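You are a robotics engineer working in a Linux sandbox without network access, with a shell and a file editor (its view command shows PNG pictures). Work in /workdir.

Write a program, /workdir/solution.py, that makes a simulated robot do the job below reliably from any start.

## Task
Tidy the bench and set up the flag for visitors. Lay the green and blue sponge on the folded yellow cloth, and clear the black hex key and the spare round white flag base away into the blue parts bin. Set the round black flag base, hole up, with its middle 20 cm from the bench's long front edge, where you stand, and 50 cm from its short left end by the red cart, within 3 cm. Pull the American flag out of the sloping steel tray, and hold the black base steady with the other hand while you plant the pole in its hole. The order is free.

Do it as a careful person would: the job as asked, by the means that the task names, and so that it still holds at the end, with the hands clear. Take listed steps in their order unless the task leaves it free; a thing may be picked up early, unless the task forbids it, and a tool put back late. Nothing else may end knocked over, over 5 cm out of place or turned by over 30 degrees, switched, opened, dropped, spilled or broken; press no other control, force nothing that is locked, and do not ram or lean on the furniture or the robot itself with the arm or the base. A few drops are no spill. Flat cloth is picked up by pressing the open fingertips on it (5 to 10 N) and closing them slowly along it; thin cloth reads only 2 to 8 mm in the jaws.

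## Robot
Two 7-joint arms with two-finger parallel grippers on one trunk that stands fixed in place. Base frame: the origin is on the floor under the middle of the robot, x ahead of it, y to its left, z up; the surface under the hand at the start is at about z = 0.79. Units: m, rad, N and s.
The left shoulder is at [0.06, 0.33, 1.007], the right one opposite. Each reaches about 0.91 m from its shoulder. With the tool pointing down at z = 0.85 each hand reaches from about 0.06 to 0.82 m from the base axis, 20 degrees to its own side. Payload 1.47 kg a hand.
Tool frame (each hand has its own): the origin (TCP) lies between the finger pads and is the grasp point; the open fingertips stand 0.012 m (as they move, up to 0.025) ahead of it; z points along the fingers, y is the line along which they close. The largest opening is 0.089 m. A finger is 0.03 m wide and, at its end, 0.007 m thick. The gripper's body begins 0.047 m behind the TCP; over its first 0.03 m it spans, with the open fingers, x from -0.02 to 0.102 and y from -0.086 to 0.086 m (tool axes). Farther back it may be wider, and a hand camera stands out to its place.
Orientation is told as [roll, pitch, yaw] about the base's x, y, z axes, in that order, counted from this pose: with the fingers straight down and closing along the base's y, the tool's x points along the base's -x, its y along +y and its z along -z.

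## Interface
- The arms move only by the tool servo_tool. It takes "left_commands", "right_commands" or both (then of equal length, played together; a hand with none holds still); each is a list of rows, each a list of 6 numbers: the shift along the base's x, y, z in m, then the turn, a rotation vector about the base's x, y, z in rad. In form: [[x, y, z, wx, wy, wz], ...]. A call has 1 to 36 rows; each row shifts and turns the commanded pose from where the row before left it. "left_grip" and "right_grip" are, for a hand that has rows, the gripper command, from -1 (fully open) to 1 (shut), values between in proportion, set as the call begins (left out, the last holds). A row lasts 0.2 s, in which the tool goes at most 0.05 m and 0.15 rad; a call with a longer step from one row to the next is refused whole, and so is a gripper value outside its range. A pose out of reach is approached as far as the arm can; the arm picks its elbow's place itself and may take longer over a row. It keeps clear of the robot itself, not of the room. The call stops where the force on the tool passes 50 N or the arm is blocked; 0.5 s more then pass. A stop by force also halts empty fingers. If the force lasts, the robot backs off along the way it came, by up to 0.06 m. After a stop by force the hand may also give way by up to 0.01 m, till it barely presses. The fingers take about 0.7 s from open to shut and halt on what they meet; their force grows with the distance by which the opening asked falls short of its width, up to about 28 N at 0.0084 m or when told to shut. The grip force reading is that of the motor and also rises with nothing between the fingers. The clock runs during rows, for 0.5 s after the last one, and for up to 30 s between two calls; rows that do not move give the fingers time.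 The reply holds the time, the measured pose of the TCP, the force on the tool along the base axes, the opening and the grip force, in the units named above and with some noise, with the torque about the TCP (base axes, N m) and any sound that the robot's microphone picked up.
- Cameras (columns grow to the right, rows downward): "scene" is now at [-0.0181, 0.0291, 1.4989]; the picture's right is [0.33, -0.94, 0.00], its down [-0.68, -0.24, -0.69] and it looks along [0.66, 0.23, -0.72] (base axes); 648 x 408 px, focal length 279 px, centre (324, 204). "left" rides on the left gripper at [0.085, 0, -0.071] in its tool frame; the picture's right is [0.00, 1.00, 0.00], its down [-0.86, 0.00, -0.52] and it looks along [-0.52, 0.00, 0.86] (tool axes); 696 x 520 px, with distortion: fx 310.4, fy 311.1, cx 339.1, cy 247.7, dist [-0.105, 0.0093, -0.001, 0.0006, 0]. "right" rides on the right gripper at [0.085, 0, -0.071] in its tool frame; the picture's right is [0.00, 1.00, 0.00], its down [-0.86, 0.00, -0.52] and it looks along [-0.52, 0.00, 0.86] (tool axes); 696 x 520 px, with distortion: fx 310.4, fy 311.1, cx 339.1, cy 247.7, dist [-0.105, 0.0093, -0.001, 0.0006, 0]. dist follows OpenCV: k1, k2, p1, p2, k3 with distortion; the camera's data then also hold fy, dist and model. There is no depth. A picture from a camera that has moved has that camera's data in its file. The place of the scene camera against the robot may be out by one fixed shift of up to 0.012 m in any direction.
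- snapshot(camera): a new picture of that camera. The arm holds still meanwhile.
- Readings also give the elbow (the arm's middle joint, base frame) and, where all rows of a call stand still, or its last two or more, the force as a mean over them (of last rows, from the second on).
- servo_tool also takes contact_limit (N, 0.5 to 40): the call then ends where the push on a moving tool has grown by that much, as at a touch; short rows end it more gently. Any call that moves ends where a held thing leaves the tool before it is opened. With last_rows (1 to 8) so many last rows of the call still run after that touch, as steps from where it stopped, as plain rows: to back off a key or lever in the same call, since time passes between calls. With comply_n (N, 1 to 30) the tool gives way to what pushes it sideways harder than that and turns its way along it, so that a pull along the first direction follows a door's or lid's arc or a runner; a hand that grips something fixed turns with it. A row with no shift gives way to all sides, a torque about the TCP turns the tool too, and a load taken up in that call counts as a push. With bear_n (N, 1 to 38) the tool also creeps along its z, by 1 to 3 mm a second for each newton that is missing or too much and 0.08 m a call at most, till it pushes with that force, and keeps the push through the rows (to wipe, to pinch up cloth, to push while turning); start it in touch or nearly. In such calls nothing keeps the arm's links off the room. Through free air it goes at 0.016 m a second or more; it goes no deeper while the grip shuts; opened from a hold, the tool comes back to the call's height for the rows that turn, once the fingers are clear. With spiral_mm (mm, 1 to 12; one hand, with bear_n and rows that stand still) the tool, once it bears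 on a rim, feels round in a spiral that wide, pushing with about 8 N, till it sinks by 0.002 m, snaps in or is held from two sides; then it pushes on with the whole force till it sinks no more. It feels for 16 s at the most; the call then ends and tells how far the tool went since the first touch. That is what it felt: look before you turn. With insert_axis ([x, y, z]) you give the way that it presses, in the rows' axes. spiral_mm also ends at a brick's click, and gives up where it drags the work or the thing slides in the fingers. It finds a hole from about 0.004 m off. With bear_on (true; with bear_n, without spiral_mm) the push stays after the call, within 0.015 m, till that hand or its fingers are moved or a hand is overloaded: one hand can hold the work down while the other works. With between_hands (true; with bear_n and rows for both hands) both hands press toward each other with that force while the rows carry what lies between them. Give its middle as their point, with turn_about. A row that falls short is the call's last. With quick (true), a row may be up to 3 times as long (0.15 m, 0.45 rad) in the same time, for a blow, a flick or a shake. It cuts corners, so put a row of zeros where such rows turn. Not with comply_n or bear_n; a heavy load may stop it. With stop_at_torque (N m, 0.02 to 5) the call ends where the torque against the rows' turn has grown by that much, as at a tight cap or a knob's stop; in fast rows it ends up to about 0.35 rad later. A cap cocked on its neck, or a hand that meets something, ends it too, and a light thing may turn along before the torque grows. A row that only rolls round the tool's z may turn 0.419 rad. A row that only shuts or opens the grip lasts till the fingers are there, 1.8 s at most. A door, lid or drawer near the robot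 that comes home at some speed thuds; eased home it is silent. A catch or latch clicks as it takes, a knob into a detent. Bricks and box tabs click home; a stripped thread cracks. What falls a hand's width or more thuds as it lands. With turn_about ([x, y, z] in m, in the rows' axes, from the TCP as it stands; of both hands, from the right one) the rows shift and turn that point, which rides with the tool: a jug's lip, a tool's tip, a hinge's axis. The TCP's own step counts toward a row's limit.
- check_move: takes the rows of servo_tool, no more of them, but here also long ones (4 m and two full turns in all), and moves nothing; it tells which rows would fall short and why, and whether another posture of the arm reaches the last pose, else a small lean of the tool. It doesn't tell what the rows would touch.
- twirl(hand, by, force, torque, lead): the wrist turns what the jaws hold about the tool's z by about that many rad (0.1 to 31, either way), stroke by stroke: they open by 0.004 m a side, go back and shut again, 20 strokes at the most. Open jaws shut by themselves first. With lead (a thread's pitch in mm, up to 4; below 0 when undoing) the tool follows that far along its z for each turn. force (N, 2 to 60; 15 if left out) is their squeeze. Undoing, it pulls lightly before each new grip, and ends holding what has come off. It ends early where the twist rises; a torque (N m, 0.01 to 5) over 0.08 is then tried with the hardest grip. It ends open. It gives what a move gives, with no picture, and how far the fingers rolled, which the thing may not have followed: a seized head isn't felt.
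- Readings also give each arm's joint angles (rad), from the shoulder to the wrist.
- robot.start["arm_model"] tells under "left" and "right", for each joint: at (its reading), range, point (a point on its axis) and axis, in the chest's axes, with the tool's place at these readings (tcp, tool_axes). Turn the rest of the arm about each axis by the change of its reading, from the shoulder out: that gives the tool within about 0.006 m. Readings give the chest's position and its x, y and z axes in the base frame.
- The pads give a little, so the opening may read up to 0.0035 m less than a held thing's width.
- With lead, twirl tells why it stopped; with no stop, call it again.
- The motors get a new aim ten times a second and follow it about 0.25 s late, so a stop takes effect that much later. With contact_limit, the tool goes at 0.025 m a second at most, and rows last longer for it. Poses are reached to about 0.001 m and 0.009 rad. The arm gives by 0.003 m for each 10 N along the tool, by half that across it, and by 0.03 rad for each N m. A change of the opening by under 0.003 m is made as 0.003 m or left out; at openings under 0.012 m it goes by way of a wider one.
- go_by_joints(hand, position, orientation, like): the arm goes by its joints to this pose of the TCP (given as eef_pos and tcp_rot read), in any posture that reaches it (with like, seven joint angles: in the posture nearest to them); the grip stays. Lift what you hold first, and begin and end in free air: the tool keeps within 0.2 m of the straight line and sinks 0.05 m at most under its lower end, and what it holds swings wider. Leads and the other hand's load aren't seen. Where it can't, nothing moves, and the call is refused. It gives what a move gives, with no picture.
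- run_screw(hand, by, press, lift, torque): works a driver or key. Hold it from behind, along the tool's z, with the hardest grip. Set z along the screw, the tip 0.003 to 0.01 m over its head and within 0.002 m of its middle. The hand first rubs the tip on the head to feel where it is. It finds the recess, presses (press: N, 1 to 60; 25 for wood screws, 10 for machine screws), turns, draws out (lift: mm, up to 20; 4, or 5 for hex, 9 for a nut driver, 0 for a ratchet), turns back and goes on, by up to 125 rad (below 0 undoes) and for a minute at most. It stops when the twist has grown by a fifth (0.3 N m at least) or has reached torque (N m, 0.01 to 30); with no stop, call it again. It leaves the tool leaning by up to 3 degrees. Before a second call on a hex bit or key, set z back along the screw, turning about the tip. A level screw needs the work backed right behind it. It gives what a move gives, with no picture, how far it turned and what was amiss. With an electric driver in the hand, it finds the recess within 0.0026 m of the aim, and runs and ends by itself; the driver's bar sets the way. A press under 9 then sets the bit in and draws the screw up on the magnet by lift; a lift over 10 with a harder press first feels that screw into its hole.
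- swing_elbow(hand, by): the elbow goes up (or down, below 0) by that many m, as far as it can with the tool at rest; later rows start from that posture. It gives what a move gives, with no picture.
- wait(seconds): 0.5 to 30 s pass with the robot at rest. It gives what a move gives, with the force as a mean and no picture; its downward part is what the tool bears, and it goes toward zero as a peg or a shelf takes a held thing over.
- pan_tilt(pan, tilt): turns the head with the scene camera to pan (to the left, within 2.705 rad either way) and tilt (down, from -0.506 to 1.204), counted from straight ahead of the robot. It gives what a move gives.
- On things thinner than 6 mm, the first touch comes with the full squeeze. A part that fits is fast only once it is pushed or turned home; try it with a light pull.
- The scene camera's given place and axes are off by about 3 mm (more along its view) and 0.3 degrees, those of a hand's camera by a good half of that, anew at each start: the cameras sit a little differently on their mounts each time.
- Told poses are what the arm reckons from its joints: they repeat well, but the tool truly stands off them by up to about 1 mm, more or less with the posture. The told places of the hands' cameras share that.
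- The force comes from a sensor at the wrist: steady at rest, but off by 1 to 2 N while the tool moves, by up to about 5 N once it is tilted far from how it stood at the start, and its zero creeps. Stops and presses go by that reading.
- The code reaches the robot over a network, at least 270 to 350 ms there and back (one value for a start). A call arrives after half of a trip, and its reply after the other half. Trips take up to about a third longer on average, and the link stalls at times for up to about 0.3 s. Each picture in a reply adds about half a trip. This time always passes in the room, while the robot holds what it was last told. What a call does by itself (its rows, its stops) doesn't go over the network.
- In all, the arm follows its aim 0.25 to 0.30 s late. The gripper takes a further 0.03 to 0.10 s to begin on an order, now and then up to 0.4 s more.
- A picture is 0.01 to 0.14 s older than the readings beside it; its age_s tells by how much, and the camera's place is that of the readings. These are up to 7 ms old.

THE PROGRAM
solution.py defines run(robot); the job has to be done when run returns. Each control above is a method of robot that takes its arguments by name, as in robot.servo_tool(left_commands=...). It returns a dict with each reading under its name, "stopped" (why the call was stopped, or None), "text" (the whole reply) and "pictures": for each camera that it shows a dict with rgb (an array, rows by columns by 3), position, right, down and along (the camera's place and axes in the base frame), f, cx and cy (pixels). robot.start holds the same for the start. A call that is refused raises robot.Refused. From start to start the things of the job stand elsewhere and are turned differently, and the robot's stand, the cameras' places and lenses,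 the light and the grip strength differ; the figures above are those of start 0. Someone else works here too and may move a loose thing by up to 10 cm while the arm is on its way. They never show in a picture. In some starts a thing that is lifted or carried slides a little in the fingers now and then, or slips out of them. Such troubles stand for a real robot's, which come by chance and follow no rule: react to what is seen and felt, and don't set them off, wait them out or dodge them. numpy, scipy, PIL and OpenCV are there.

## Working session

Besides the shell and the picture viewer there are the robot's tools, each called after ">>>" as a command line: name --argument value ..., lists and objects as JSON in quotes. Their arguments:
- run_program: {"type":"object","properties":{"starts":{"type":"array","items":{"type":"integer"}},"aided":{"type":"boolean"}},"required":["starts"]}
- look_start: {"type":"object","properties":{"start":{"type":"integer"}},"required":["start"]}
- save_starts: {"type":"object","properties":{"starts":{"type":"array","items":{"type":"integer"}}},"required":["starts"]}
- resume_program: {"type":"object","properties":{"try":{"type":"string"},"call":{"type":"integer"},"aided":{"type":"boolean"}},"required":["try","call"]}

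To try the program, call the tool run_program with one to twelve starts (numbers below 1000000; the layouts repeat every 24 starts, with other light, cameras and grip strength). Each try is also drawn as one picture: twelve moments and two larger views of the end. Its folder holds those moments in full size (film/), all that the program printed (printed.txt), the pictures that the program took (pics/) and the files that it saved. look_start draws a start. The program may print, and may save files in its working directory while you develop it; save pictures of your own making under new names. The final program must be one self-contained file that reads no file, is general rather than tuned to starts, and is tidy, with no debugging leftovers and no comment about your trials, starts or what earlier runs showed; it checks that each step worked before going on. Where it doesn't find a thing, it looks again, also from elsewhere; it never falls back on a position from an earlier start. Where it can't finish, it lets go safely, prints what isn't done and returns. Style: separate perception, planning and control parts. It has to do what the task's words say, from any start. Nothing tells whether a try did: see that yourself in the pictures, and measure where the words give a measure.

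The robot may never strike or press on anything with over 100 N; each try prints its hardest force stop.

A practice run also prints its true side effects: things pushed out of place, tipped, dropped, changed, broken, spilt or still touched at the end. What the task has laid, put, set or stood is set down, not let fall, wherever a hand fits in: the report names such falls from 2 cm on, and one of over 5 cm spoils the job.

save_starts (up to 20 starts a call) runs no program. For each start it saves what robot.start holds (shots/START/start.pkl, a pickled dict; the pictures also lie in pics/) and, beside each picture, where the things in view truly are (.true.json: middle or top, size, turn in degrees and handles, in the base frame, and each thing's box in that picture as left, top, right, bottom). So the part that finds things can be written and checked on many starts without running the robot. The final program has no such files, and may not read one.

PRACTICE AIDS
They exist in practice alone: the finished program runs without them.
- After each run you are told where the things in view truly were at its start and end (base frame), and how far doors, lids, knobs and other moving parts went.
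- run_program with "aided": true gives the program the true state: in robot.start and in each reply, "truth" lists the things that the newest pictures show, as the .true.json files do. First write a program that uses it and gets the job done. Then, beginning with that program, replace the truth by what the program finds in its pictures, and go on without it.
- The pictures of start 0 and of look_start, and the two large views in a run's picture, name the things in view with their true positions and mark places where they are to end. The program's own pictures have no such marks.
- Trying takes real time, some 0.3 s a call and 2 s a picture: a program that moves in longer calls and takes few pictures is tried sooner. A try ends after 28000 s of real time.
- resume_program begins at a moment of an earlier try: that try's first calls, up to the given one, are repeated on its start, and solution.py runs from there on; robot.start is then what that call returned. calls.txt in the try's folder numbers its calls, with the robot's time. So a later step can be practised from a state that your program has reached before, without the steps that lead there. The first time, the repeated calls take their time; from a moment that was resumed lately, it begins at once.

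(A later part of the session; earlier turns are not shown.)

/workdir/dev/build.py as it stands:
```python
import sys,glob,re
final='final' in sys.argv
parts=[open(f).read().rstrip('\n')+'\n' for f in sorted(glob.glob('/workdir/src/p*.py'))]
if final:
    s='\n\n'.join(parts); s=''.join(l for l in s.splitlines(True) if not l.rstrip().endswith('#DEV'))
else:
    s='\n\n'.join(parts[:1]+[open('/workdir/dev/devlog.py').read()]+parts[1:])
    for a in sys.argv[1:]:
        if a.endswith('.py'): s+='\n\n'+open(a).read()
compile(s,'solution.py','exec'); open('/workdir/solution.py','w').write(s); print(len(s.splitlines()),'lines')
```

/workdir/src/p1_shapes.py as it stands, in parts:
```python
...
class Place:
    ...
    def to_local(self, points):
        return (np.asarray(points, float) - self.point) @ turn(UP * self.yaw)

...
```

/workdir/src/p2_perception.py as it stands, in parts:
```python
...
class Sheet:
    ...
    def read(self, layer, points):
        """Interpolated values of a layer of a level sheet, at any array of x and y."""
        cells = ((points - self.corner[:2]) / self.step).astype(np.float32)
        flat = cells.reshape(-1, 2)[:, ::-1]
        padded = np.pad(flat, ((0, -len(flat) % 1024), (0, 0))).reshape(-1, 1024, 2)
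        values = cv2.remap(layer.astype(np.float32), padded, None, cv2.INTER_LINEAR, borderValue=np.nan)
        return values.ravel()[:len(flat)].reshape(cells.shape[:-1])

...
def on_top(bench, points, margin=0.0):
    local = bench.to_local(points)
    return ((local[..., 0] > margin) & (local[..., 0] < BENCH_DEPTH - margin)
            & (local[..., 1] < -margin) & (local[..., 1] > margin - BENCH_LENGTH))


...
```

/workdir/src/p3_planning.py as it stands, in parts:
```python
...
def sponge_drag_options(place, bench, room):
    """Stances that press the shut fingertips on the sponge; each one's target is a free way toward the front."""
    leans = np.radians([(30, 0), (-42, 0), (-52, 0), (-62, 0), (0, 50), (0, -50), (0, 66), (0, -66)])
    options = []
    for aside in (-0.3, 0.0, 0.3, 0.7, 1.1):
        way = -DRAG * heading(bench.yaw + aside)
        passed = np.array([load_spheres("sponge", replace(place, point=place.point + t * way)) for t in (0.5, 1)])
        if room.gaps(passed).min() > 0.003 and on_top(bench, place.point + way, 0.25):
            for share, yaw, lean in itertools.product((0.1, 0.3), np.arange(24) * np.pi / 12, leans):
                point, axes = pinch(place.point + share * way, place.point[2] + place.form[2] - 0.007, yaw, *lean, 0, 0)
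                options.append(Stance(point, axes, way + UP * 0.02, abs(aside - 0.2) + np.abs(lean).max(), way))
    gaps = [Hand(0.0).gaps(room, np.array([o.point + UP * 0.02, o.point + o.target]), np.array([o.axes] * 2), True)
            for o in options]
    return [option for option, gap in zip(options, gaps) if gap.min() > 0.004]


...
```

```bash
cd /workdir; sed -n 1,440p src/p5_job.py
```

```text
# ======================================================================================
# The job
# ======================================================================================

WORDS = {"sponge": "the sponge", "cloth": "the cloth", "bin": "the parts bin", "key": "the hex key",
         "white": "the white base", "black": "the black base", "flag": "the flag"}
TASKS = {"sponge": "laying the sponge on the cloth", "key": "putting the hex key in the bin",
         "white": "putting the white base in the bin", "black": "setting the black base in its place",
         "flag": "planting the flag"}
RESTS_ON = {"sponge": ("cloth",), "key": (), "white": ("key",), "black": (), "flag": ()}
LOOKOUTS = ((0.42, -0.68), (0.28, -0.28), (0.22, -0.58), (0.50, -0.42), (0.38, -0.10), (0.15, -0.85))
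ALL_ROUND = np.arange(12) * np.pi / 6
TOWARD_TRAY = [("left", bearing) for bearing in (-0.75, -0.1, 0.35, -1.05, -0.4, 0.6, 1.2)]
TOWARD_BASE = [("left", -0.9), ("right", 1.3), ("right", 0.9), ("left", -0.5), ("left", -1.4), ("right", 1.8)]


def other(side):
    return SIDES[1 - SIDES.index(side)]


class Worker:
    """Looking and getting about."""

    def __init__(self, robot):
        self.body = Body(robot)
        self.scene = None
        self.start = robot.start
        self.failed = []
        self.passed = {side: [] for side in SIDES}

    def free_hands(self):
        return [side for side in SIDES if self.body.holds[side] is None]

    def balanced(self, view):
        return view.balance(lambda points: on_top(self.scene.bench, points, 0.01))

    def view(self, camera, picture=None):
        """A view of the bench, without what the robot, its load and the tray hide."""
        view = View(picture or self.body.picture(camera), self.body.in_the_way(camera), self.scene.tray)
        hold = self.body.holds[camera]
        if hold:
            margin = 0.003 if isinstance(hold, Pole) else 0.008
            view.hide(carry(hold.spheres(), *self.body.pose(camera)) + (0, 0, 0, margin))
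        return self.balanced(view)

    def room(self, side, without=(), alone=False):
        spheres = np.zeros((0, 4)) if alone else self.body.spheres(other(side)) + (0, 0, 0, 0.005)
        return Room(self.scene.solids(without), spheres)

    def stances(self, side, hand, room, options, **how):
        """The options that can be taken, the best first; those like a failed one count as worse."""
        options = [replace(o, cost=o.cost + 1.5 * sum(o.is_like(f) for f in self.failed)) for o in options]
        return settle(self.body.arms[side], hand, room, options, **how)

    def travel(self, side, joints):
        """Takes an arm to a posture by a free way, which is planned anew if the arm strays from it."""
        body, arm = self.body, self.body.arms[side]
        for _ in range(3):
            points, axes = arm.pose(np.array([body.joints(side), joints]))
            if (np.abs(joints - body.joints(side)).max() < 0.2 and np.linalg.norm(points[0] - points[1]) < 0.002
                    and np.abs(axes[0] - axes[1]).max() < 0.01):
                return
            path = find_path(arm, body.hand(side), self.room(side), body.joints(side), joints, self.passed[side][-8:])
            if path is None:
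                raise Mishap(f"there is no free way for the {side} arm")
            self.passed[side] += path[:-1]
            if body.follow(side, path):
                return
            dev_log("ASTRAY", body.joints(side), path)  #DEV
        raise Mishap(f"the {side} arm did not get where it was sent")

    def rise(self, side):
        """Takes a hand that is down at the bench up into free air."""
        point, axes = self.body.pose(side)
        height = BENCH_Z + 0.14 - point[2]
        if height > 0.015:
            way = way_up(self.body.hand(side), self.room(side), point, axes, height)
            self.body.shift(side, way, step=0.005, limit=6)

    def park(self, side):
        self.travel(side, parking_joints(self.body.arms[side]))

    def go_to(self, side, stance, opening):
        """Brings a hand, so far open, to the way back from a stance; the other one makes room."""
        self.park(other(side))
        self.body.grip(side, opening)
        self.travel(side, stance.joints)

    def aim(self, target, sides, bearings=ALL_ROUND, pitches=(-8, 10, 30, 50), distance=0.36, alone=True):
        """Brings one of the hands' cameras to bear on a point, as a rule with the other arm out of the way.
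        Tells which, or None if none can."""
        choices = []
        for side in sides:
            options = viewing_options(target, distance, bearings, pitches, self.room(side, ("flag",), True))
            choices += [(stance.cost + 0.15 * np.abs(stance.joints - self.body.joints(side)).max(), side, stance)
                        for stance in self.stances(side, self.body.hand(side), self.room(side, alone=alone), options)]
        if not choices:
            return None
        _, side, stance = min(choices, key=lambda choice: choice[0])
        if alone:
            self.park(other(side))
        self.travel(side, stance.joints)
        return side

    def notice(self, names, views, area=None):
        """Updates the places of those of the things that the views show, and names them."""
        seen = []
        for name in FINDERS:
            if name in names:
                place = self.scene.find(name, views, area)
                dev_seen(self, name, place)  #DEV
                if place:
                    self.scene.places[name] = place
                    seen.append(name)
        return seen

    def review_supports(self, view):
        """Updates the places of the cloth and the bin, if a view shows them whole or shows them gone."""
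        for name in SUPPORTS.keys() & self.scene.places.keys():
            place = self.scene.find(name, [view], around(self.scene.places[name].point, 0.17))
            if place and (place.quality > 0.9 or self.scene.is_gone(name, view)):
                dev_seen(self, name, place)  #DEV
                self.scene.places[name] = place

    def search(self, name, near=None):
        """Looks for a thing near a point, then all over the bench and from several sides."""
        self.scene.places.pop(name, None)
        targets = ([] if near is None else [near]) + [self.scene.bench.to_base((*spot, 0)) for spot in LOOKOUTS]
        for bearings, target in itertools.product((ALL_ROUND, (0.9, 1.4), (-0.9, -1.4)), targets):
            side = self.aim(target, self.free_hands(), bearings)
            if side:
                view = self.view(side)
                self.review_supports(view)
                if self.notice([name], [view]):
                    return
        raise Mishap(f"{WORDS[name]} was not found")

    def bench_from(self, pictures):
        views = [View(picture, self.body.in_the_way(camera)) for camera, picture in pictures.items()]
        return find_bench([view.balance(lambda p: (np.abs(p[..., 0] - 0.56) < 0.14) & (np.abs(p[..., 1]) < 0.4))
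                           for view in views])

    def survey(self):
        """Finds the bench and what is on it."""
        pictures = {side: self.start["pictures"][side] for side in SIDES}
        bench = self.bench_from(pictures)
        for pan in (0.5, 0.1, 0.9):
            if bench is None:
                self.body.call("pan_tilt", pan=pan, tilt=0.95)
                bench = self.bench_from({camera: self.body.picture(camera) for camera in ("scene", *SIDES)})
        if bench is None:
            raise Mishap("the bench was not found")
        self.scene = Scene(bench)
        dev_bench(self)  #DEV
        self.notice(FINDERS, [self.view(side, picture) for side, picture in pictures.items()])
        for side in sorted(SIDES, key=lambda s: -abs(self.body.pose(s)[0][1])):
            self.park(side)
        for spot in LOOKOUTS[:2]:
            missing = [name for name in FINDERS if name not in self.scene.places]
            side = missing and self.aim(bench.to_base((*spot, 0)), SIDES)
            if side:
                self.notice(missing, [self.view(side)])


class Tidier(Worker):
    """Taking things and setting them down."""

    def targets(self, name):
        if HOMES[name] is None:
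            return spots_near(self.scene.goal(), 0.012, 1.0)
        home = self.scene.places[HOMES[name]]
        if name == "sponge":
            return spots_near(home.point + UP * CLOTH[2], 0.015, 0.5)
        return spots_in_bin(name, home)

    def free_spots(self, name):
        return clear_spots(self.scene.bench, self.room("left", (name,), True), self.scene.goal())

    def settings(self, side, hold, targets, joints):
        """The stances that set a load down at the targets; those far from the posture `joints` count as worse."""
        hand = Hand(jaws_for(hold.name, hold.place).release, hold.spheres())
        room = self.room(side, (hold.name, *RESTS_ON[hold.name]), True)
        return sorted((replace(setting, cost=setting.cost + 0.2 * np.abs(setting.working_joints - joints).max())
                       for setting in self.stances(side, hand, room, hold.setting_options(targets))),
                      key=lambda setting: setting.cost)

    def choose(self, name, targets):
        """The cost, the hand and the grasp with which a thing is best brought to one of the targets."""
        place = self.scene.places[name]
        hand, options = Hand(jaws_for(name, place).meet), grasp_options(name, place)
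        plans = []
        for side in self.free_hands():
            grasps = self.stances(side, hand, self.room(side, (name,), True), options, thorough=True)
            for grasp in distinct(grasps)[:24]:
                if plans and grasp.cost + 0.3 > min(plan[0] for plan in plans):
                    break
                hold = Hold(name, place, grasp.point, grasp.axes)
                settings = self.settings(side, hold, targets, grasp.working_joints)
                if settings:
                    plans.append((grasp.cost + settings[0].cost, side, grasp))
        return min(plans, key=lambda plan: plan[0], default=None)

    def plan_move(self, name, may_relay):
        """The hand and the grasp for a thing, and whether it goes by way of a free spot; None if there are none."""
        direct = self.choose(name, self.targets(name))
        if may_relay and (direct is None or direct[0] > 5.5):
            relay = self.choose(name, self.free_spots(name))
            if relay and (direct is None or relay[0] + 2 < direct[0]):
                return *relay[1:], True
        return direct and (*direct[1:], False)

    def check_place(self, side, name, stance):
        """Looks at the thing that a stance is meant for. Gives the stance, corrected, or None if it has moved."""
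        planned, view = self.scene.places[name], self.view(side)
        if self.notice([name], [view], around(planned.point, 0.05 if name == "sponge" else 0.03)):
            return follow_thing(name, stance, planned, self.scene.places[name])
        if not self.scene.is_gone(name, view):
            return stance
        if not self.notice([name], [view]):
            self.search(name, planned.point)
        return None

    def descend(self, side, name, grasp):
        """Brings the open fingers down round a thing, for a thin one not quite. False if they meet something."""
        self.body.glide(side, grasp.point + grasp.back, grasp.axes)
        return self.body.glide(side, grasp.point + UP * 0.005 * (name in THIN), step=0.004, limit=4)

    def close_on(self, side, name, grasp):
        """Shuts the fingers, for a thin thing right down on what it lies on. Tells whether they hold it."""
        body, jaws = self.body, jaws_for(name, self.scene.places.get(name))
        if name in THIN:
            body.glide(side, grasp.point - UP * 0.005, step=0.001, limit=3)
            body.shift(side, -UP * 0.0007)
        body.grip(side, jaws.squeeze)
        if name in THIN and body.grips(side) and body.reading(side, "grip_force") < 12:
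            body.grip(side, 0.013)
            body.shift(side, UP * 0.001)
            body.grip(side, jaws.squeeze)
        if body.grips(side) and body.width(side) < jaws.widest:
            return True
        body.grip(side, jaws.meet)
        return False

    def take(self, side, name, grasp):
        """Picks a thing up. False if it is no longer where the grasp was planned."""
        body = self.body
        self.go_to(side, grasp, jaws_for(name, self.scene.places[name]).meet)
        grasp = self.check_place(side, name, grasp)
        if grasp is None:
            return False
        if (self.descend(side, name, grasp) and not self.scene.is_gone(name, self.view(side))
                and self.close_on(side, name, grasp)):
            body.holds[side] = Hold(name, self.scene.places.pop(name), *body.pose(side), body.width(side))
            body.shift(side, grasp.back * 0.012 / grasp.back[2], step=0.004)
            return True
        self.failed.append(grasp)
        body.glide(side, grasp.point + grasp.back)
        if not self.notice([name], [self.view(side)]):
            self.search(name, grasp.point)
        return False

    def best_hand(self, name, opening, options):
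        """The free hand that takes one of the stances at a thing best, and that stance; or twice None."""
        choices = [(side, stance) for side in self.free_hands()
                   for stance in self.stances(side, Hand(opening), self.room(side, (name,), True), options)[:1]]
        return min(choices, key=lambda choice: choice[1].cost, default=(None, None))

    def drag(self, name, options):
        """Presses the shut fingertips on a thing that they can't get round, and draws it along. False if none can."""
        side, stance = self.best_hand(name, 0.0, options)
        if side is None:
            return False
        dev_plan("drag", side, stance)  #DEV
        self.failed.append(stance)
        self.go_to(side, stance, 0.0)
        if self.body.glide(side, stance.point + UP * 0.018, step=0.004, limit=4):
            self.body.glide(side, stance.point - UP * 0.006, step=0.001, limit=3.5)
            self.body.shift(side, stance.target, step=0.004, limit=8)
        self.body.glide(side, stance.point + stance.target + UP * stance.back[2], step=0.005, limit=6)
        return True

    def drag_out(self, name):
        """Draws the sponge toward the front, if that is what lies out of reach. Tells whether it was tried."""
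        place, room = self.scene.places[name], self.room("left", (name,), True)
        return name == "sponge" and self.drag(name, sponge_drag_options(place, self.scene.bench, room))

    def carry(self, side, targets):
        """Takes what a hand holds to over one of the targets, low above the bench where it can. Tells the setting."""
        body, arm, hold = self.body, self.body.arms[side], self.body.holds[side]
        settings = self.settings(side, hold, targets, body.joints(side))
        if not settings:
            raise Mishap(f"there is no room to set {WORDS[hold.name]} down")
        self.park(other(side))
        room, floor = self.room(side), hold.point[2] - hold.place.point[2] + BENCH_Z
        for setting in distinct(settings)[:6] if body.pose(side)[0][2] < floor + 0.145 else ():
            route = setting.cost < settings[0].cost + 1.5 and low_route(
                arm, body.hand(side), room, self.scene.bench, body.pose(side), setting, floor)
            dev_log("route", route and np.round((route[0][:, 2] - floor) * 100).astype(int))  #DEV
            if route and can_follow(arm, self.room(side, ("trunk",)), body.joints(side), *route):
                dev_plan(hold.name + " low", side, setting)  #DEV
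                if body.carry_along(side, *route):
                    dev_log("arrived at", body.joints(side).round(2))  #DEV
                    return setting
                break
        dev_plan(hold.name + " HIGH", side, settings[0])  #DEV
        self.rise(side)
        self.travel(side, settings[0].joints)
        return settings[0]

    def lower(self, side, setting):
        """Lowers what a hand holds till it rests, and lets go. False if it meets something on the way."""
        body, hold = self.body, self.body.holds[side]
        above = np.r_[setting.point[:2], body.pose(side)[0][2]]
        body.glide(side, above, setting.axes)
        if body.glide(side, setting.point + UP * 0.025, step=0.004, limit=4):
            body.glide(side, setting.point - UP * 0.006, step=0.0015, limit=2.5)
        dev_log("set down at", round(body.pose(side)[0][2] - setting.point[2], 4))  #DEV
        if body.pose(side)[0][2] > setting.point[2] + 0.021:
            self.failed.append(setting)
            body.glide(side, above, step=0.008)
            return False
        body.let_go(side, jaws_for(hold.name, hold.place).release)
        body.shift(side, UP * 0.03, step=0.01)
        body.glide(side, setting.point + setting.back)
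        return True

    def put(self, side, relay):
        """Sets down what a hand holds, and looks where it lies: where it belongs,
        or on a free spot if it is to go by way of one or if the cloth or the bin isn't as it was."""
        hold = self.body.holds[side]
        name, home = hold.name, None if relay else HOMES[hold.name]
        for _ in range(3):
            setting = self.carry(side, self.free_spots(name) if relay else self.targets(name))
            view = home and self.view(side)
            if not (home and self.scene.is_gone(home, view)) and self.lower(side, setting):
                return self.check_setting(side, hold, setting.target, home)
            if home:
                self.review_supports(view)
                self.put(side, relay=True)
                return self.search(home, setting.target.point)
        raise Mishap(f"{WORDS[name]} could not be set down")

    def check_setting(self, side, hold, target, home):
        """Finds a thing that was just let go. Low in the bin it may be out of sight."""
        view = self.view(side)
        stayed = home is None or not self.scene.is_gone(home, view)
        if not stayed:
            self.search(home, target.point)
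        if stayed and self.notice([hold.name], [view], around(target.point, 0.06)):
            return
        if stayed and home == "bin":
            self.scene.places[hold.name] = replace(target, form=hold.place.form)
        else:
            self.search(hold.name, target.point)

    def clear_hands(self):
        """After a mishap: sets down what is held and raises the hands off the bench."""
        for side in SIDES:
            while isinstance(self.body.holds[side], Hold):
                with suppress(Slip):
                    self.put(side, relay=True)
            if self.body.holds[side] is None and self.body.width(side) < 0.01:
                self.body.grip(side, 0.02)
            self.rise(side)

    def bring(self, name):
        """Brings a thing to where it belongs, even if it is moved or slips. If it fell there, it is set down anew."""
        last_seen, fell, relays, dead_ends = None, False, 0, 0
        for tries in range(12):
            for needed in filter(None, (HOMES[name], name)):
                if needed not in self.scene.places:
                    self.search(needed, last_seen)
            home = self.scene.is_home(name)
            wanted = fell or not self.scene.is_home(name, neatly=tries < 3)
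            plan = wanted and self.plan_move(name, relays < 2 and not home)
            if home and not plan:
                return
            dragged = not home and (not plan or plan[1].cost > 4 and tries < 4) and self.drag_out(name)
            if dragged or not plan:
                dead_ends += not dragged
                if dead_ends > 1:
                    raise Mishap(f"no hand can get at {WORDS[name]}")
                self.search(name, self.scene.places[name].point)
                continue
            (side, grasp, relay), fell = plan, False
            dev_plan(name, side, grasp, relay)  #DEV
            try:
                if self.take(side, name, grasp):
                    relays += relay
                    self.put(side, relay)
            except Mishap as mishap:
                print(f"With {WORDS[name]}: {mishap}.")
                last_seen, fell = np.r_[self.body.pose(side)[0][:2], BENCH_Z], isinstance(mishap, Slip)
                self.failed.append(grasp)
                self.clear_hands()
        raise Mishap("too many tries failed")


class Planter(Tidier):
    """Taking the flag with the left hand, and planting it while the right one holds the base."""

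    def __init__(self, robot):
        super().__init__(robot)
        self.flag_left_tray = False
        self.skews = 0

    def park(self, side):
        if isinstance(self.body.holds[side], Pole):
            for stance in self.stances(side, self.body.hand(side), self.room(side, alone=True),
                                       waiting_options(self.body.arms[side]), near=self.body.joints(side))[:1]:
                return self.travel(side, stance.joints)
        return super().park(side)

    def free_spots(self, name):
        """The flag is laid with its heavy end away from the bench's front edge, best where the left hand gets it."""
        if name != "flag":
            return super().free_spots(name)
        hand, room, spots = Hand(jaws_for("flag").meet), self.room("left", ("flag",), True), []
        for spot, cost in super().free_spots(name):
            if np.cos(spot.yaw - self.scene.bench.yaw) > -0.1:
                grasps = self.stances("left", hand, room, lifting_options(Pole.lying(spot), for_planting=True))
                spots.append((spot, cost + (grasps[0].cost if grasps else 10)))
        return spots

    def check_setting(self, side, hold, target, home):
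        if hold.name != "flag":
            super().check_setting(side, hold, target, home)

    def close_view(self, side):
        """A view for the pole, which stands in front of everything but the camera's own hand."""
        return self.balanced(View(self.body.picture(side), self.body.own_hand(side)))

    def find_pole(self, outlooks, guess, reach, lean):
        """A standing pole near the guess, from two views at least half a radian apart; None if there is none."""
        planes = []
        for hand, bearing in outlooks:
            side = self.aim(guess.at(0.09), [hand], [bearing], (54, 45, 62), 0.27)
            plane = side and sight_pole(self.close_view(side), guess, (0.035, 0.15), reach, lean)
            if plane is None:
                continue
```

```bash
cd /workdir; sed -n 440,820p src/p5_job.py
```

```text
                continue
            for earlier in reversed(planes):
                if abs(earlier[:3] @ plane[:3]) < 0.88:
                    return pole_in([earlier, plane], guess)
            planes.append(plane)
        return None

    def flag_outlooks(self, sights):
        """Points to look at, each with its bearings: all over the bench till stripes are seen, then those."""
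        for spot in (GOAL_ON_BENCH, *LOOKOUTS):
            if not sights:
                yield self.scene.bench.to_base((*spot, 0)), ALL_ROUND
        for bearing in (-0.9, 0.9, -1.9, 1.9, 0.0, np.pi, -1.4, 1.4):
            if sights:
                yield find_stripes(sights[-3:]), [bearing]

    def search_flag(self):
        """Finds the fallen flag. Till then the arms keep above the height to which it may lean."""
        scene, known, sights = self.scene, self.scene.flag_solids, []
        scene.flag_solids = known + [scene.bench.to_base(LOW_OVER_BENCH)]
        try:
            for target, bearings in self.flag_outlooks(sights):
                side = self.aim(target, self.free_hands(), bearings, (12, 25, -5), 0.43)
                sight = side and FlagSight(self.view(side), scene.bench)
                dev_log("stripes", bearings[:1], side, sight and sight.stripes)  #DEV
                if sight and sight.stripes is not None:
                    sights.append(sight)
                    pole = find_fallen_flag(sights[-3:])
                    if pole:
                        known, self.flag_left_tray = pole.parts(), True
                        return pole
            raise Mishap("the flag was not found")
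        finally:
            scene.flag_solids = known

    def plan_planting(self, held, axes, near=None):
        """A stance for each hand at the base, clear of one another, for a pole held so in a hand with these axes."""
        place, arm = self.scene.places.get("black", Place(self.scene.goal())), self.body.arms["right"]
        hand, room = Hand(2 * POLE_RADIUS, held.spheres()[5:]), self.room("right", ("black", "flag"), True)
        plans = []
        for steadying in self.stances("right", Hand(BASE_OPENING), room, steadying_options(place), thorough=True):
            if plans and steadying.cost > min(plan[0] for plan in plans):
                break
            right = whole_arm(arm, Hand(2 * BOSS_RADIUS), steadying.working_joints, steadying.point, steadying.axes)
            plantings = self.stances("left", hand, Room(self.scene.solids(("black", "flag")), right),
                                     planting_options(held, axes, place, steadying.target, room), near=near)
            plans += [(steadying.cost + planting.cost, steadying, planting) for planting in plantings[:1]]
        if not plans:
            raise Mishap("the hands can't both get at the base")
        return min(plans, key=lambda plan: plan[0])[1:]

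    def pole_grasp(self, pole, options, opening):
        """The grasp on a pole from which the left arm best gets on to planting it; None if it reaches none."""
        _, planting = self.plan_planting(pole.into(options[0].point, options[0].axes), options[0].axes)
        grasps = self.stances("left", Hand(opening), self.room("left", ("flag",), True), options, near=planting.joints)
        return grasps[0] if grasps else None

    def approach_pole(self, side, pole, grasp, opening, span):
        """Brings a hand near the pole and looks at a span of it. Tells where the pole is, and the corrected grasp."""
        dev_plan("pole", side, grasp)  #DEV
        self.go_to(side, grasp, opening)
        plane = sight_pole(self.close_view(side), pole, span, 0.012, 0.08)
        if plane is None:
            self.failed.append(grasp)
            raise Mishap("the pole is not where it seemed to be")
        seen, distance = pole_in([plane], pole), (grasp.point - pole.tip) @ pole.axis
        return seen, replace(grasp, point=grasp.point + seen.at(distance) - pole.at(distance))

    def pull_flag(self, pole):
        """Pulls the flag out of the tray along its pole, and takes it out from over the tray."""
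        body, grasp = self.body, self.pole_grasp(pole, pole_options(pole), POLE_OPENING)
        if grasp is None:
            raise Mishap("the flag is out of reach")
        dev_pole("in tray", pole)  #DEV
        pole, grasp = self.approach_pole("left", pole, grasp, POLE_OPENING, (0.04, 0.14))
        if body.glide("left", grasp.point, step=0.004, limit=3):
            body.grip("left", 0.0)
            if body.grips("left") and body.width("left") < jaws_for("flag").widest:
                body.holds["left"] = pole.into(*body.pose("left"))
                if body.shift("left", pole.axis * 0.06, step=0.004, limit=12):
                    self.scene.flag_solids, self.flag_left_tray = [], True
                    body.shift("left", -0.13 * heading(self.scene.bench.yaw), step=0.015)
                    return
        self.failed.append(grasp)
        body.let_go("left", POLE_OPENING)
        body.shift("left", grasp.back, step=0.01)
        raise Mishap("the pole could not be pulled out")

    def lift_flag(self, side, pole, grasp):
        """Picks the fallen flag up; one that leans steeply is drawn out along its pole."""
        body = self.body
        pole, grasp = self.approach_pole(side, pole, grasp, jaws_for("flag").meet, (0.005, 0.12))
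        if not (self.descend(side, "flag", grasp) and self.close_on(side, "flag", grasp)):
            self.failed.append(grasp)
            body.glide(side, grasp.point + grasp.back)
            raise Mishap("the pole could not be picked up")
        body.holds[side], self.scene.flag_solids = pole.into(*body.pose(side)), []
        body.shift(side, 0.05 * (pole.axis if pole.axis[2] > 0.4 else UP), step=0.004, limit=10)

    def recover_flag(self, pole):
        """Picks the fallen flag up. Where the left hand can't take it as it needs it, it is moved first."""
        opening = jaws_for("flag").meet
        grasp = self.pole_grasp(pole, lifting_options(pole, for_planting=True), opening)
        if grasp:
            self.lift_flag("left", pole, grasp)
            return self.rise("left")
        side, grasp = self.best_hand("flag", opening, lifting_options(pole, for_planting=False))
        if side:
            self.lift_flag(side, pole, grasp)
            return self.lay_flag_down()
        if not self.drag("flag", flag_drag_options(pole, self.scene.bench, self.room("left", ("flag",), True))):
            raise Mishap("no hand can get at the flag")

    def fetch_flag(self):
        """Goes for the flag: in the tray as long as it may be there, else on the bench."""
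        pole = not self.flag_left_tray and self.find_pole(TOWARD_TRAY, self.scene.upright_in_tray(), 0.09, 0.25)
        if pole:
            self.scene.flag_solids = pole.parts()
            self.pull_flag(pole)
        else:
            self.recover_flag(self.search_flag())

    def held_pole(self):
        return self.body.holds["left"].out_of(*self.body.pose("left"))

    def measure_pole(self, reach, lean, with_end):
        """Corrects how the pole lies in the left hand, from a view of each hand's camera."""
        guess, views = self.held_pole(), [self.close_view(side) for side in SIDES]
        planes = [sight_pole(view, guess, (0.004, 0.07), reach, lean) for view in views]
        pole = None if any(plane is None for plane in planes) else pole_in(planes, guess)
        if pole and with_end:
            pole = with_tip(views[1], pole)
        held = pole and pole.into(*self.body.pose("left"))
        dev_pole("held", pole or guess)  #DEV
        if not held or not sits_well(held):
            raise Skew("the pole does not sit in the hand as it should")
        self.body.holds["left"] = held
        if np.linalg.norm(pole.tip - guess.tip) > 0.015:
            raise Mishap("the pole has shifted in the hand")

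    def measure_swing(self):
        """Looks from the side for a pole that isn't in the left hand as it was taken."""
        point, axes = self.body.pose("left")
        across = np.arctan2(axes[1, 2], axes[0, 2]) + np.pi / 2
        for bearing in across + np.array([0.0, 0.4, -0.4, 0.8]):
            if self.aim(point - UP * 0.04, ["right"], [bearing], (62, 54, 72), 0.28, alone=False):
                pole = find_swung_pole(self.close_view("right"), self.held_pole(), point, axes)
                if pole:
                    dev_pole("swung", pole)  #DEV
                    self.body.holds["left"] = pole.into(point, axes)
                    return

    def steady_base(self, steadying):
        """Takes hold of the base, and on the way measures the pole that hovers over it."""
        body = self.body
        body.grip("right", BASE_OPENING)
        self.travel("right", steadying.joints)
        place = self.scene.places["black"]
        if self.check_place("right", "black", steadying) is None:
            raise Mishap("the black base has moved")
        self.scene.places["black"] = place
        self.move_tip(place.point + UP * (BOSS_HEIGHT + HOVER), step=0.015)
        self.measure_pole(0.03, 0.35, with_end=True)
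        if body.glide("right", steadying.point, step=0.004, limit=4):
            body.grip("right", 0.0)
            if 0.012 < body.width("right") < 0.03:
                return
        self.failed.append(steadying)
        raise Mishap("the black base could not be held")

    def sight_mouth(self, planting):
        """Draws the pole back, or tips it, till the left camera has the base in view. Tells where the hole opens."""
        place = expected = self.scene.places["black"]
        views = [self.close_view("right")]
        for slant in (SLANT, SLANT / 2):
            self.body.glide("left", *base_outlook(planting, place, slant), step=0.015)
            view = self.scene.masked("black", self.view("left"))
            dev_log("base in sight", view.sees(place.to_base(ring(DISC_RADIUS, 0, 24))))  #DEV
            if view.sees(place.to_base(ring(DISC_RADIUS, 0, 24))) > 0.2 + 0.3 * (slant == SLANT):
                views.append(view)
                break
        for reach in (0.014, 0.004):
            place = replace(place, point=nearest_in([sight_base(view, place, reach) for view in views], place.point))
        dev_seen(self, "black", place)  #DEV
        if place.distance(expected) > 0.015:
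            raise Mishap("the black base is not where it was held")
        return place.point + UP * BOSS_HEIGHT

    def move_tip(self, point, **how):
        """Brings the pole's tip to a point, with the pole upright."""
        held, axes = self.body.holds["left"], self.body.pose("left")[1]
        axes = align(axes @ held.axis, UP) @ axes
        return self.body.glide("left", point - axes @ held.tip, axes, **how)

    def track_pole(self):
        """Follows the pole with the right camera, since a tap may turn it a little between the pads."""
        guess, (point, axes) = self.held_pole(), self.body.pose("left")
        plane = sight_pole(self.close_view("right"), guess, (0.004, 0.07), 0.008, 0.08)
        if plane is not None:
            pads = plane_through(guess.tip, guess.tip + guess.axis, guess.tip + axes[:, 2])
            self.body.holds["left"] = pole_in([pads, plane], guess).into(point, axes)

    def feel_for_hole(self, mouth):
        """Taps the rim on both sides of the hole's likely place, so that the pole can't pass beside the boss,
        then round that place till the pole goes in. Tells the height of the rim; None if it failed."""
        guess, rim, doubt = HoleGuess(), mouth[2], 0.008
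        aside = 0.004 * unit(self.body.pose("right")[1][:2, 2])
        for probe in [aside, -aside] + [None] * 7:
            self.move_tip(np.r_[mouth[:2] + (guess.best() if probe is None else probe), rim + doubt], step=0.002)
            self.body.shift("left", -UP * (2 * doubt + 0.003), step=0.001, limit=2)
            tip = self.held_pole().tip
            dev_log("tap", (tip - mouth) * 1e3)  #DEV
            if tip[2] < rim - doubt:
                return rim if probe is None else None
            guess.rule_out((tip - mouth)[:2])
            rim, doubt = tip[2], 0.003
            self.body.shift("left", UP * doubt)
            self.track_pole()
        return None

    def insert(self, planting):
        """Lines the pole up over the hole by both cameras, and pushes it home."""
        for _ in range(3):
            mouth = self.sight_mouth(planting)
            self.move_tip(mouth + UP * HOVER, step=0.015)
            if not self.move_tip(mouth + UP * 0.011, step=0.004, limit=3):
                break
            self.measure_pole(0.008, 0.12, with_end=False)
            rim = self.feel_for_hole(mouth)
            if rim is not None:
                home = not self.body.shift("left", -UP * HOLE_DEPTH, step=0.0015, limit=5)
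                dev_log("depth", rim - self.held_pole().tip[2], home)  #DEV
                if home and rim - self.held_pole().tip[2] > 0.6 * HOLE_DEPTH:
                    return
            self.raise_pole(planting)
        self.failed.append(planting)
        raise Mishap("the pole did not go into the hole")

    def raise_pole(self, planting):
        rise = (planting.point + planting.back - self.body.pose("left")[0])[2]
        self.body.shift("left", UP * max(rise, 0), step=0.005)

    def leave_base(self, steadying):
        self.body.grip("right", BASE_OPENING)
        self.body.shift("right", steadying.back * (0.4, 0.4, 0.15), step=0.005)
        self.body.glide("right", steadying.point + steadying.back, step=0.015)

    def plant(self):
        """Plants the held flag in the base and lets go of both. Tells how the pole was left."""
        body = self.body
        steadying, planting = self.plan_planting(body.holds["left"], body.pose("left")[1], body.joints("left"))
        dev_plan("steady", "right", steadying)  #DEV
        dev_plan("plant", "left", planting)  #DEV
        self.park("right")
        self.travel("left", planting.joints)
        try:
            self.steady_base(steadying)
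            self.insert(planting)
            pole = self.held_pole()
            body.let_go("left", POLE_OPENING)
            body.shift("left", planting.back * (0.6, 0.6, 0.35), step=0.008)
            body.glide("left", planting.point + planting.back, step=0.015)
            self.scene.flag_solids = pole.parts()
            return pole
        finally:
            if body.holds["left"]:
                self.raise_pole(planting)
            if body.pose("right")[0][2] < steadying.point[2] + 0.06:
                self.leave_base(steadying)

    def flag_stands(self, pole):
        """Whether the pole, with the hands away from it, still stands as it was left."""
        seen = self.find_pole(TOWARD_BASE, pole, 0.02, 0.15)
        dev_pole("standing", seen or pole)  #DEV
        return seen is not None and np.linalg.norm(seen.tip - pole.tip) < 0.015 and seen.axis[2] > 0.985

    def lay_flag_down(self):
        for side, hold in self.body.holds.items():
            if isinstance(hold, Pole):
                self.body.holds[side] = as_lying(hold)
        self.clear_hands()

    def try_planting(self):
        """Plants the held flag, and tells whether it stands. One that sits badly in the hand is laid down instead."""
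        try:
            return self.flag_stands(self.plant())
        except Skew as skew:
            print(f"With the flag: {skew}.")
            self.skews += 1
            self.measure_swing()
            if self.skews % 3 == 0 or not sits_well(self.body.holds["left"]):
                self.lay_flag_down()
            return False

    def set_up_flag(self):
        """Plants the flag. One that has fallen, or was laid down, is taken up from the bench."""
        self.bring("black")
        for _ in range(10):
            try:
                if self.body.holds["left"] is None:
                    self.fetch_flag()
                if self.body.holds["left"]:
                    self.bring("black")
                    if self.try_planting():
                        return
            except Mishap as mishap:
                print(f"With the flag: {mishap}.")
                self.clear_hands()
        raise Mishap("too many tries failed")


class Job(Planter):
    """The whole job, and what is left undone of it."""

    def __init__(self, robot):
        super().__init__(robot)
        self.undone = dict.fromkeys(TASKS, "it was not begun")

    def attempt(self, names):
        """Does those of these tasks that are still to do; a failed one doesn't stop the others."""
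        for name in filter(self.undone.__contains__, names):
            try:
                self.set_up_flag() if name == "flag" else self.bring(name)
                del self.undone[name]
            except Exception as trouble:
                dev_trace(trouble)  #DEV
                self.undone[name] = str(trouble)
                self.make_safe()

    def give_up_loads(self):
        """The last resort: lowers what is still held till it meets something, and lets go."""
        for side in SIDES:
            point = self.body.pose(side)[0]
            if self.body.holds[side] and on_top(self.scene.bench, point, 0.03):
                self.body.shift(side, UP * (BENCH_Z - point[2]), step=0.004, limit=3)
                self.body.let_go(side, self.body.width(side) + 0.025)
                self.rise(side)

    def make_safe(self):
        """Frees the hands and takes them away from the bench, as far as that can be done."""
        for step in (self.lay_flag_down, self.give_up_loads, lambda: self.park("right"), lambda: self.park("left")):
            try:
                step()
            except Exception as trouble:
                dev_trace(trouble)  #DEV
                print(f"In clearing the hands: {trouble}.")

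    def inspect(self):
        """Looks at the cloth and the bin once more; what is no longer there is to be done again."""
        for name in ("sponge", "white"):
            side = name not in self.undone and self.aim(self.scene.places[name].point, SIDES)
            if side:
                view = self.view(side)
                self.review_supports(view)
                if self.scene.is_gone(name, view) or not self.scene.is_home(name):
                    del self.scene.places[name]
                    self.undone[name] = "it did not stay in its place"

    def work(self):
        self.survey()
        try:
            self.attempt(("sponge", "key", "black", "key", "white", "sponge", "key", "black", "flag"))
            self.inspect()
            self.attempt(("sponge", "white"))
        finally:
            self.make_safe()


def run(robot):
    job = Job(robot)
    try:
        job.work()
    except Exception as trouble:
        dev_trace(trouble)  #DEV
        print(f"Stopped: {trouble}.")
    for name, why in job.undone.items():
        print(f"Not done: {TASKS[name]} ({why}).")
    if not job.undone:
        print("The bench is tidy and the flag stands.")
```

```bash
cd /workdir; python3 - <<'E'
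import re
p='src/p3_planning.py'
s=open(p).read()
s=s.replace("and on_top(bench, place.point + way, 0.25):","and bench.to_local(place.point + way)[0] > 0.25:")
open(p,'w').write(s)
E
python3 dev/build.py; cat dev/mc2.py; cat dev/devlog.py | head -150
```

```text
2644 lines
# things near the tray's overhang: is there a plan, and a low route out?
import sys,os; os.environ['DEVOUT']='1'
sys.path.insert(0,'/workdir/dev'); from fake import *
from builtins import print
S.dev_log=lambda *a:None
REG={'sponge':((0.40,0.62),(-0.52,-0.28)),'key':((0.38,0.52),(-0.48,-0.2)),'black':((0.38,0.48),(-0.5,-0.3)),'white':((0.36,0.46),(-0.33,-0.05))}
def parked(j):
    j.body.spheres=lambda side:whole_arm(j.body.arms[side],Hand(0.05),q:=parking_joints(j.body.arms[side]),*(x[0] for x in j.body.arms[side].pose(q)))
def route_of(j,n,plan):
    side,g,relay=plan; pl=j.scene.places.pop(n); hold=Hold(n,pl,g.point,g.axes); arm=j.body.arms[side]
    sts=j.settings(side,hold,j.free_spots(n) if relay else j.targets(n),g.working_joints); room=j.room(side); res='HIGH'
    for k,c in enumerate(distinct(sts)[:6]):
        r=c.cost<sts[0].cost+1.5 and low_route(arm,Hand(jaws_for(n,pl).squeeze+0.005,hold.spheres()),room,j.scene.bench,(g.point+lift_of(g),g.axes),c,g.point[2])
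        if r and can_follow(arm,j.room(side,('trunk',)),g.working_joints,*r): res='low'; break
    j.scene.places[n]=pl; return res
lift_of=getattr(S,'first_lift',lambda g:g.back*0.012/g.back[2])
if __name__=='__main__':
  n,count=sys.argv[1],int(sys.argv[2]); tot=[0,0,0]
  for s in map(int,sys.argv[3:]):
    j=job_for(s); rng=np.random.default_rng(s); parked(j)
    if n!='sponge': j.scene.places['sponge']=Place(j.scene.places['cloth'].point+UP*CLOTH[2],0,1,SPONGE)
    form={'sponge':SPONGE,'key':1}.get(n); k=0
    room=Room(j.scene.tray+j.scene.surrounds+j.scene.things((n,)),np.zeros((0,4)))
    while k<count:
        (x0,x1),(y0,y1)=REG[n]; p=Place(j.scene.bench.to_base((rng.uniform(x0,x1),rng.uniform(y0,y1),0)),rng.uniform(-np.pi,np.pi),1,form)
        if room.gaps(load_spheres(n,p)[None])[0]<0.005: continue
        k+=1; j.scene.places[n]=p; t=time.time(); plan=j.plan_move(n,True); t=time.time()-t
        if n=='sponge' and (not plan or plan[1].cost>4):
            t2=time.time(); sd,st=j.best_hand(n,0.0,sponge_drag_options(p,j.scene.bench,j.room('left',(n,),True)))
            print('     DRAG',sd,st and (round(st.cost,1),st.axes[:,2].round(2),st.axes[:,0].round(2),st.target.round(2),j.room(sd,(n,),True).gaps(j.body.arms[sd].spheres(st.joints)[:,1:]-(0,0,0.02,0)).round(3)),round(time.time()-t2,1))
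        r=plan and route_of(j,n,plan); tot[0 if not plan else 1 if r=='HIGH' else 2]+=1
        print(s,n,j.scene.bench.to_local(p.point)[:2].round(3),round(np.degrees(p.yaw)),'NONE' if not plan else f"{plan[0][0]}{'R'*plan[2]} {plan[1].cost:.1f} z {plan[1].axes[:,2].round(2)} xz {plan[1].axes[2,0]:.2f} yz {plan[1].axes[2,1]:.2f} back {plan[1].back[2]:.2f} {r}",f'{t:.1f}s',flush=True)
  print('none/high/low',tot)
import time as _time, pickle as _pickle
np.set_printoptions(precision=4, suppress=True, linewidth=220)
DEV = {"n": 0, "truth": {}, "t0": _time.process_time(), "pics": 0, "bench_y": None}
import builtins as _b, os as _os, sys as _sys
_LOG = _sys.stdout if _os.environ.get("DEVOUT") or _os.getcwd() == "/workdir" and __name__ == "solution" else open("log.txt", "w", buffering=1)
def dev_log(*a):
    _b.print(f"[{DEV['n']:3d}]", *a, file=_LOG)
def print(*a):
    _b.print(*a)
    if _LOG is not _sys.stdout: dev_log("PRINT", *a)
def dev_truth(reply):
    tr = reply.get("truth") if hasattr(reply, "get") else None
    if not tr: return
    things = tr["things"] if isinstance(tr, dict) and "things" in tr else tr
    if isinstance(things, dict): things = [t for v in things.values() for t in (v["things"] if isinstance(v, dict) else v)]
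    for t in things:
        if not isinstance(t, dict): continue
        n = {'folded cleaning cloth': 'cloth', 'parts bin': 'bin', 'hex key': 'key', 'pin block': 'block', 'small american flag': 'flag', "black stand's hole": 'hole'}.get(t["name"], t["name"])
        if n == 'flag desk stand': DEV["truth"].setdefault('_stands', []).append(t); DEV["truth"]['_stands'] = DEV["truth"]['_stands'][-2:]
        DEV["truth"][n] = t
def dev_call(body, control, args, reply):
    DEV["n"] += 1
    dev_truth(reply)
    if control == "snapshot":
        cam = args["camera"]
        _pickle.dump({"readings": {k: v for k, v in body.readings.items() if k not in ("pictures", "text")}, "truth": reply.get("truth"), "holds": {s: h and dict(h.__dict__, place=getattr(h, 'place', None) and h.place.__dict__) for s, h in body.holds.items()}}, open(f"state_{DEV['n']:03d}.pkl", "wb"))
        dev_log("   snap", cam); return
    side = args.get("hand") or ("left" if "left_commands" in args else "right")
    extra = {k: (round(v, 2) if isinstance(v, float) else v) for k, v in args.items() if k not in ("hand", "position", "orientation", "like", "left_commands", "right_commands")}
    sound = [l for l in reply["text"].split("\n") if "sound" in l.lower() or "heard" in l.lower() or "spiral" in l.lower() or "felt" in l.lower()]
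    dev_log("  ", control[:5], side[0], extra or "", "p", body.reading(side, "eef_pos"), "w", body.width(side), "gf", body.reading(side, "grip_force"), "F", body.reading(side, "ft_force"), "t", reply["time"], "cpu", round(_time.process_time() - DEV["t0"]), ("STOP " + str(reply["stopped"])) if reply["stopped"] else "", sound or "")
def dev_seen(job, name, place):
    if not DEV["truth"]: dev_truth(job.start)
    if place is None: return dev_log("seen", name, None)
    T = DEV["truth"]; t = T.get(name); e = ""
    if name in ("white", "black") and T.get('_stands'):
        t = min(T['_stands'], key=lambda t: np.linalg.norm(np.array(t["centre"][:2]) - place.point[:2]))
    if t and "centre" in t:
        c = np.array(t["centre"][:2])
        if name == "key" and "yaw" in t: c = c + .0155 * heading(np.radians(t['yaw'] - 90))[:2] - .001 * heading(np.radians(t['yaw']))[:2]
        e = f"err {np.round((place.point[:2] - c) * 1e3, 1)} tyaw {t.get('yaw')} tilt {t.get('tilt')}"
    dev_log("seen", name, place.point, f"yaw {np.degrees(place.yaw):.0f} q {place.quality:.2f}", place.form, e)
def dev_bench(job):
    dev_log("bench", job.scene.bench.point, round(np.degrees(job.scene.bench.yaw), 2), "goal", job.scene.goal())
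def dev_plan(name, side, st, relay=False):
    z = st.axes[:, 2]
    dev_log("PLAN", name, side, "relay" if relay else "", "cost", round(float(st.cost), 2), st.point, "z", np.round(z, 2), "x", np.round(st.axes[:, 0], 2), "back", st.back, "q", np.round(st.joints, 2))
def dev_resume(robot, cls, start_no):
    """A job object for a resumed try: the arm model and the scene come from the saved start."""
    class Fake:
        Refused = robot.Refused
        start = _pickle.load(open(f"/workdir/shots/{start_no}/start.pkl", "rb"))
    job = cls(Fake()); pictures = [Fake.start["pictures"][s] for s in SIDES]
    job.scene = Scene(job.bench_from(dict(zip(SIDES, pictures))))
    job.notice(FINDERS, [job.view(s, p) for s, p in zip(SIDES, pictures)])
    job.body.robot = robot; job.body.call("wait", seconds=0.5)
    return job
def dev_pole(what, pole):
    t = DEV["truth"].get("flag")
    dev_log("pole", what, pole.tip, pole.axis, "centre", pole.at(0.139), "truth", t and (t["centre"], t.get("tilt")), DEV["truth"].get("hole", {}).get("top"))
def dev_trace(trouble):
    import traceback
    if not isinstance(trouble, Mishap): print("CRASH", traceback.format_exc())
```

```bash
cd /workdir; time timeout 560 python3 dev/mc2.py sponge 6 0 1 2 4 9 10 2>&1 | tail -50
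```

```text
0 sponge [ 0.533 -0.345] 16 l 4.1 z [ 0.59  0.33 -0.73] xz -0.67 yz 0.12 back 0.04 low 1.1s
     DRAG left (np.float64(4.0), array([ 0.79,  0.46, -0.41]), array([ 0.5 , -0.87,  0.  ]), array([-0.07, -0.02, -0.  ]), array([0.007], dtype=float32)) 1.1
0 sponge [ 0.606 -0.324] -179 NONE 2.1s
     DRAG left (np.float64(1.4), array([ 0.74, -0.2 , -0.64]), array([0.26, 0.97, 0.  ]), array([-0.07,  0.  , -0.  ]), array([0.04], dtype=float32)) 3.7
0 sponge [ 0.589 -0.512] 83 NONE 2.1s
0 sponge [ 0.466 -0.419] -170 l 0.8 z [ 0.49  0.09 -0.87] xz -0.50 yz 0.00 back 0.11 low 2.2s
     DRAG right (np.float64(2.6), array([ 0.74,  0.2 , -0.64]), array([-0.26,  0.97,  0.  ]), array([-0.07, -0.02, -0.  ]), array([0.028], dtype=float32)) 2.7
1 sponge [ 0.609 -0.445] -28 NONE 1.9s
     DRAG right (np.float64(1.3), array([ 0.66,  0.38, -0.64]), array([ 0.5 , -0.87,  0.  ]), array([-0.07, -0.02, -0.  ]), array([0.03], dtype=float32)) 2.8
1 sponge [ 0.582 -0.422] 18 r 4.9 z [ 0.69  0.39 -0.61] xz 0.79 yz -0.10 back 0.11 low 1.3s
1 sponge [ 0.406 -0.339] 14 l 0.9 z [ 0.49  0.12 -0.87] xz -0.50 yz 0.00 back 0.11 low 1.7s
1 sponge [ 0.5   -0.488] -35 r 1.8 z [ 0.49 -0.15 -0.86] xz -0.50 yz 0.14 back 0.11 low 2.2s
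1 sponge [ 0.445 -0.457] 90 r 1.3 z [ 0.16  0.26 -0.95] xz -0.26 yz -0.15 back 0.11 low 2.0s
1 sponge [ 0.462 -0.404] 173 l 1.5 z [ 0.5  -0.06 -0.87] xz -0.50 yz 0.00 back 0.11 low 1.6s
2 sponge [ 0.458 -0.448] 113 l 0.3 z [ 0.  0. -1.] xz 0.00 yz 0.00 back 0.11 low 1.5s
2 sponge [ 0.42  -0.376] 82 l 0.8 z [ 0.07  0.5  -0.87] xz -0.50 yz 0.00 back 0.11 low 1.6s
2 sponge [ 0.441 -0.507] -81 l 0.0 z [ 0.  0. -1.] xz 0.00 yz 0.00 back 0.11 low 2.5s
2 sponge [ 0.545 -0.385] -126 l 1.3 z [ 0.29  0.4  -0.87] xz -0.50 yz 0.00 back 0.11 low 1.2s
     DRAG left (np.float64(1.0), array([-0.2 ,  0.74, -0.64]), array([0.97, 0.26, 0.  ]), array([-0.07, -0.02, -0.  ]), array([0.051], dtype=float32)) 1.8
2 sponge [ 0.495 -0.359] -28 NONE 1.8s
2 sponge [ 0.486 -0.475] -55 l 0.0 z [ 0.  0. -1.] xz 0.00 yz 0.00 back 0.11 low 1.9s
     DRAG left (np.float64(4.4), array([ 0.74,  0.2 , -0.64]), array([ 0.26, -0.97,  0.  ]), array([-0.07,  0.  , -0.  ]), array([0.027], dtype=float32)) 1.7
4 sponge [ 0.607 -0.397] 171 NONE 1.8s
4 sponge [ 0.418 -0.374] -44 l 2.6 z [ 0.56 -0.55 -0.62] xz 0.79 yz 0.00 back 0.11 low 1.2s
     DRAG left (np.float64(1.1), array([ 0.74, -0.2 , -0.64]), array([0.26, 0.97, 0.  ]), array([-0.07, -0.02, -0.  ]), array([0.011], dtype=float32)) 2.5
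4 sponge [ 0.576 -0.478] 134 l 6.8 z [ 0.66 -0.25 -0.71] xz -0.67 yz 0.23 back 0.04 low 2.3s
     DRAG left (np.float64(1.1), array([ 0.38,  0.66, -0.64]), array([ 0.87, -0.5 ,  0.  ]), array([-0.07, -0.02, -0.  ]), array([0.074], dtype=float32)) 1.0
4 sponge [ 0.495 -0.331] 174 NONE 1.6s
4 sponge [ 0.439 -0.374] 74 l 1.6 z [ 0.29  0.43 -0.86] xz -0.50 yz -0.14 back 0.11 low 1.1s
     DRAG left (np.float64(5.0), array([ 0.88,  0.24, -0.41]), array([ 0.26, -0.97,  0.  ]), array([-0.05, -0.04, -0.  ]), array([-0.005], dtype=float32)) 1.2
4 sponge [ 0.607 -0.36 ] -132 NONE 1.6s
9 sponge [ 0.591 -0.451] 37 r 2.2 z [ 0.63  0.48 -0.62] xz 0.79 yz 0.00 back 0.11 low 1.7s
     DRAG left (np.float64(1.8), array([ 0.54,  0.54, -0.64]), array([ 0.71, -0.71,  0.  ]), array([-0.05, -0.04, -0.  ]), array([0.074], dtype=float32)) 1.2
9 sponge [ 0.571 -0.348] 150 NONE 1.8s
9 sponge [ 0.496 -0.404] -157 l 1.3 z [ 0.46  0.2  -0.87] xz -0.50 yz 0.00 back 0.11 low 1.7s
9 sponge [ 0.401 -0.321] 174 l 0.9 z [ 0.5  -0.05 -0.87] xz -0.50 yz 0.00 back 0.11 low 2.1s
9 sponge [ 0.573 -0.444] 74 r 3.3 z [ 0.5   0.63 -0.59] xz 0.79 yz 0.19 back 0.11 low 1.2s
9 sponge [ 0.466 -0.342] -79 r 3.0 z [ 0.19  0.68 -0.71] xz -0.67 yz -0.23 back 0.11 low 1.9s
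     DRAG None None 2.6
10 sponge [ 0.61 -0.47] 118 NONE 1.8s
10 sponge [ 0.433 -0.397] -131 r 2.6 z [ 0.44  0.5  -0.74] xz 0.67 yz 0.00 back 0.11 low 1.8s
     DRAG None None 1.0
10 sponge [ 0.527 -0.339] 118 NONE 1.7s
     DRAG None None 2.5
10 sponge [ 0.605 -0.485] 88 NONE 1.7s
     DRAG None None 2.2
10 sponge [ 0.588 -0.446] 169 NONE 1.7s
     DRAG right (np.float64(5.3), array([ 0.76,  0.44, -0.47]), array([0.41, 0.23, 0.88]), array([-0.07, -0.02, -0.  ]), array([0.009], dtype=float32)) 2.6
10 sponge [ 0.514 -0.443] -78 NONE 1.7s
none/high/low [13, 0, 23]
real	2m25.319s
user	4m4.617s
sys	0m1.968s
```

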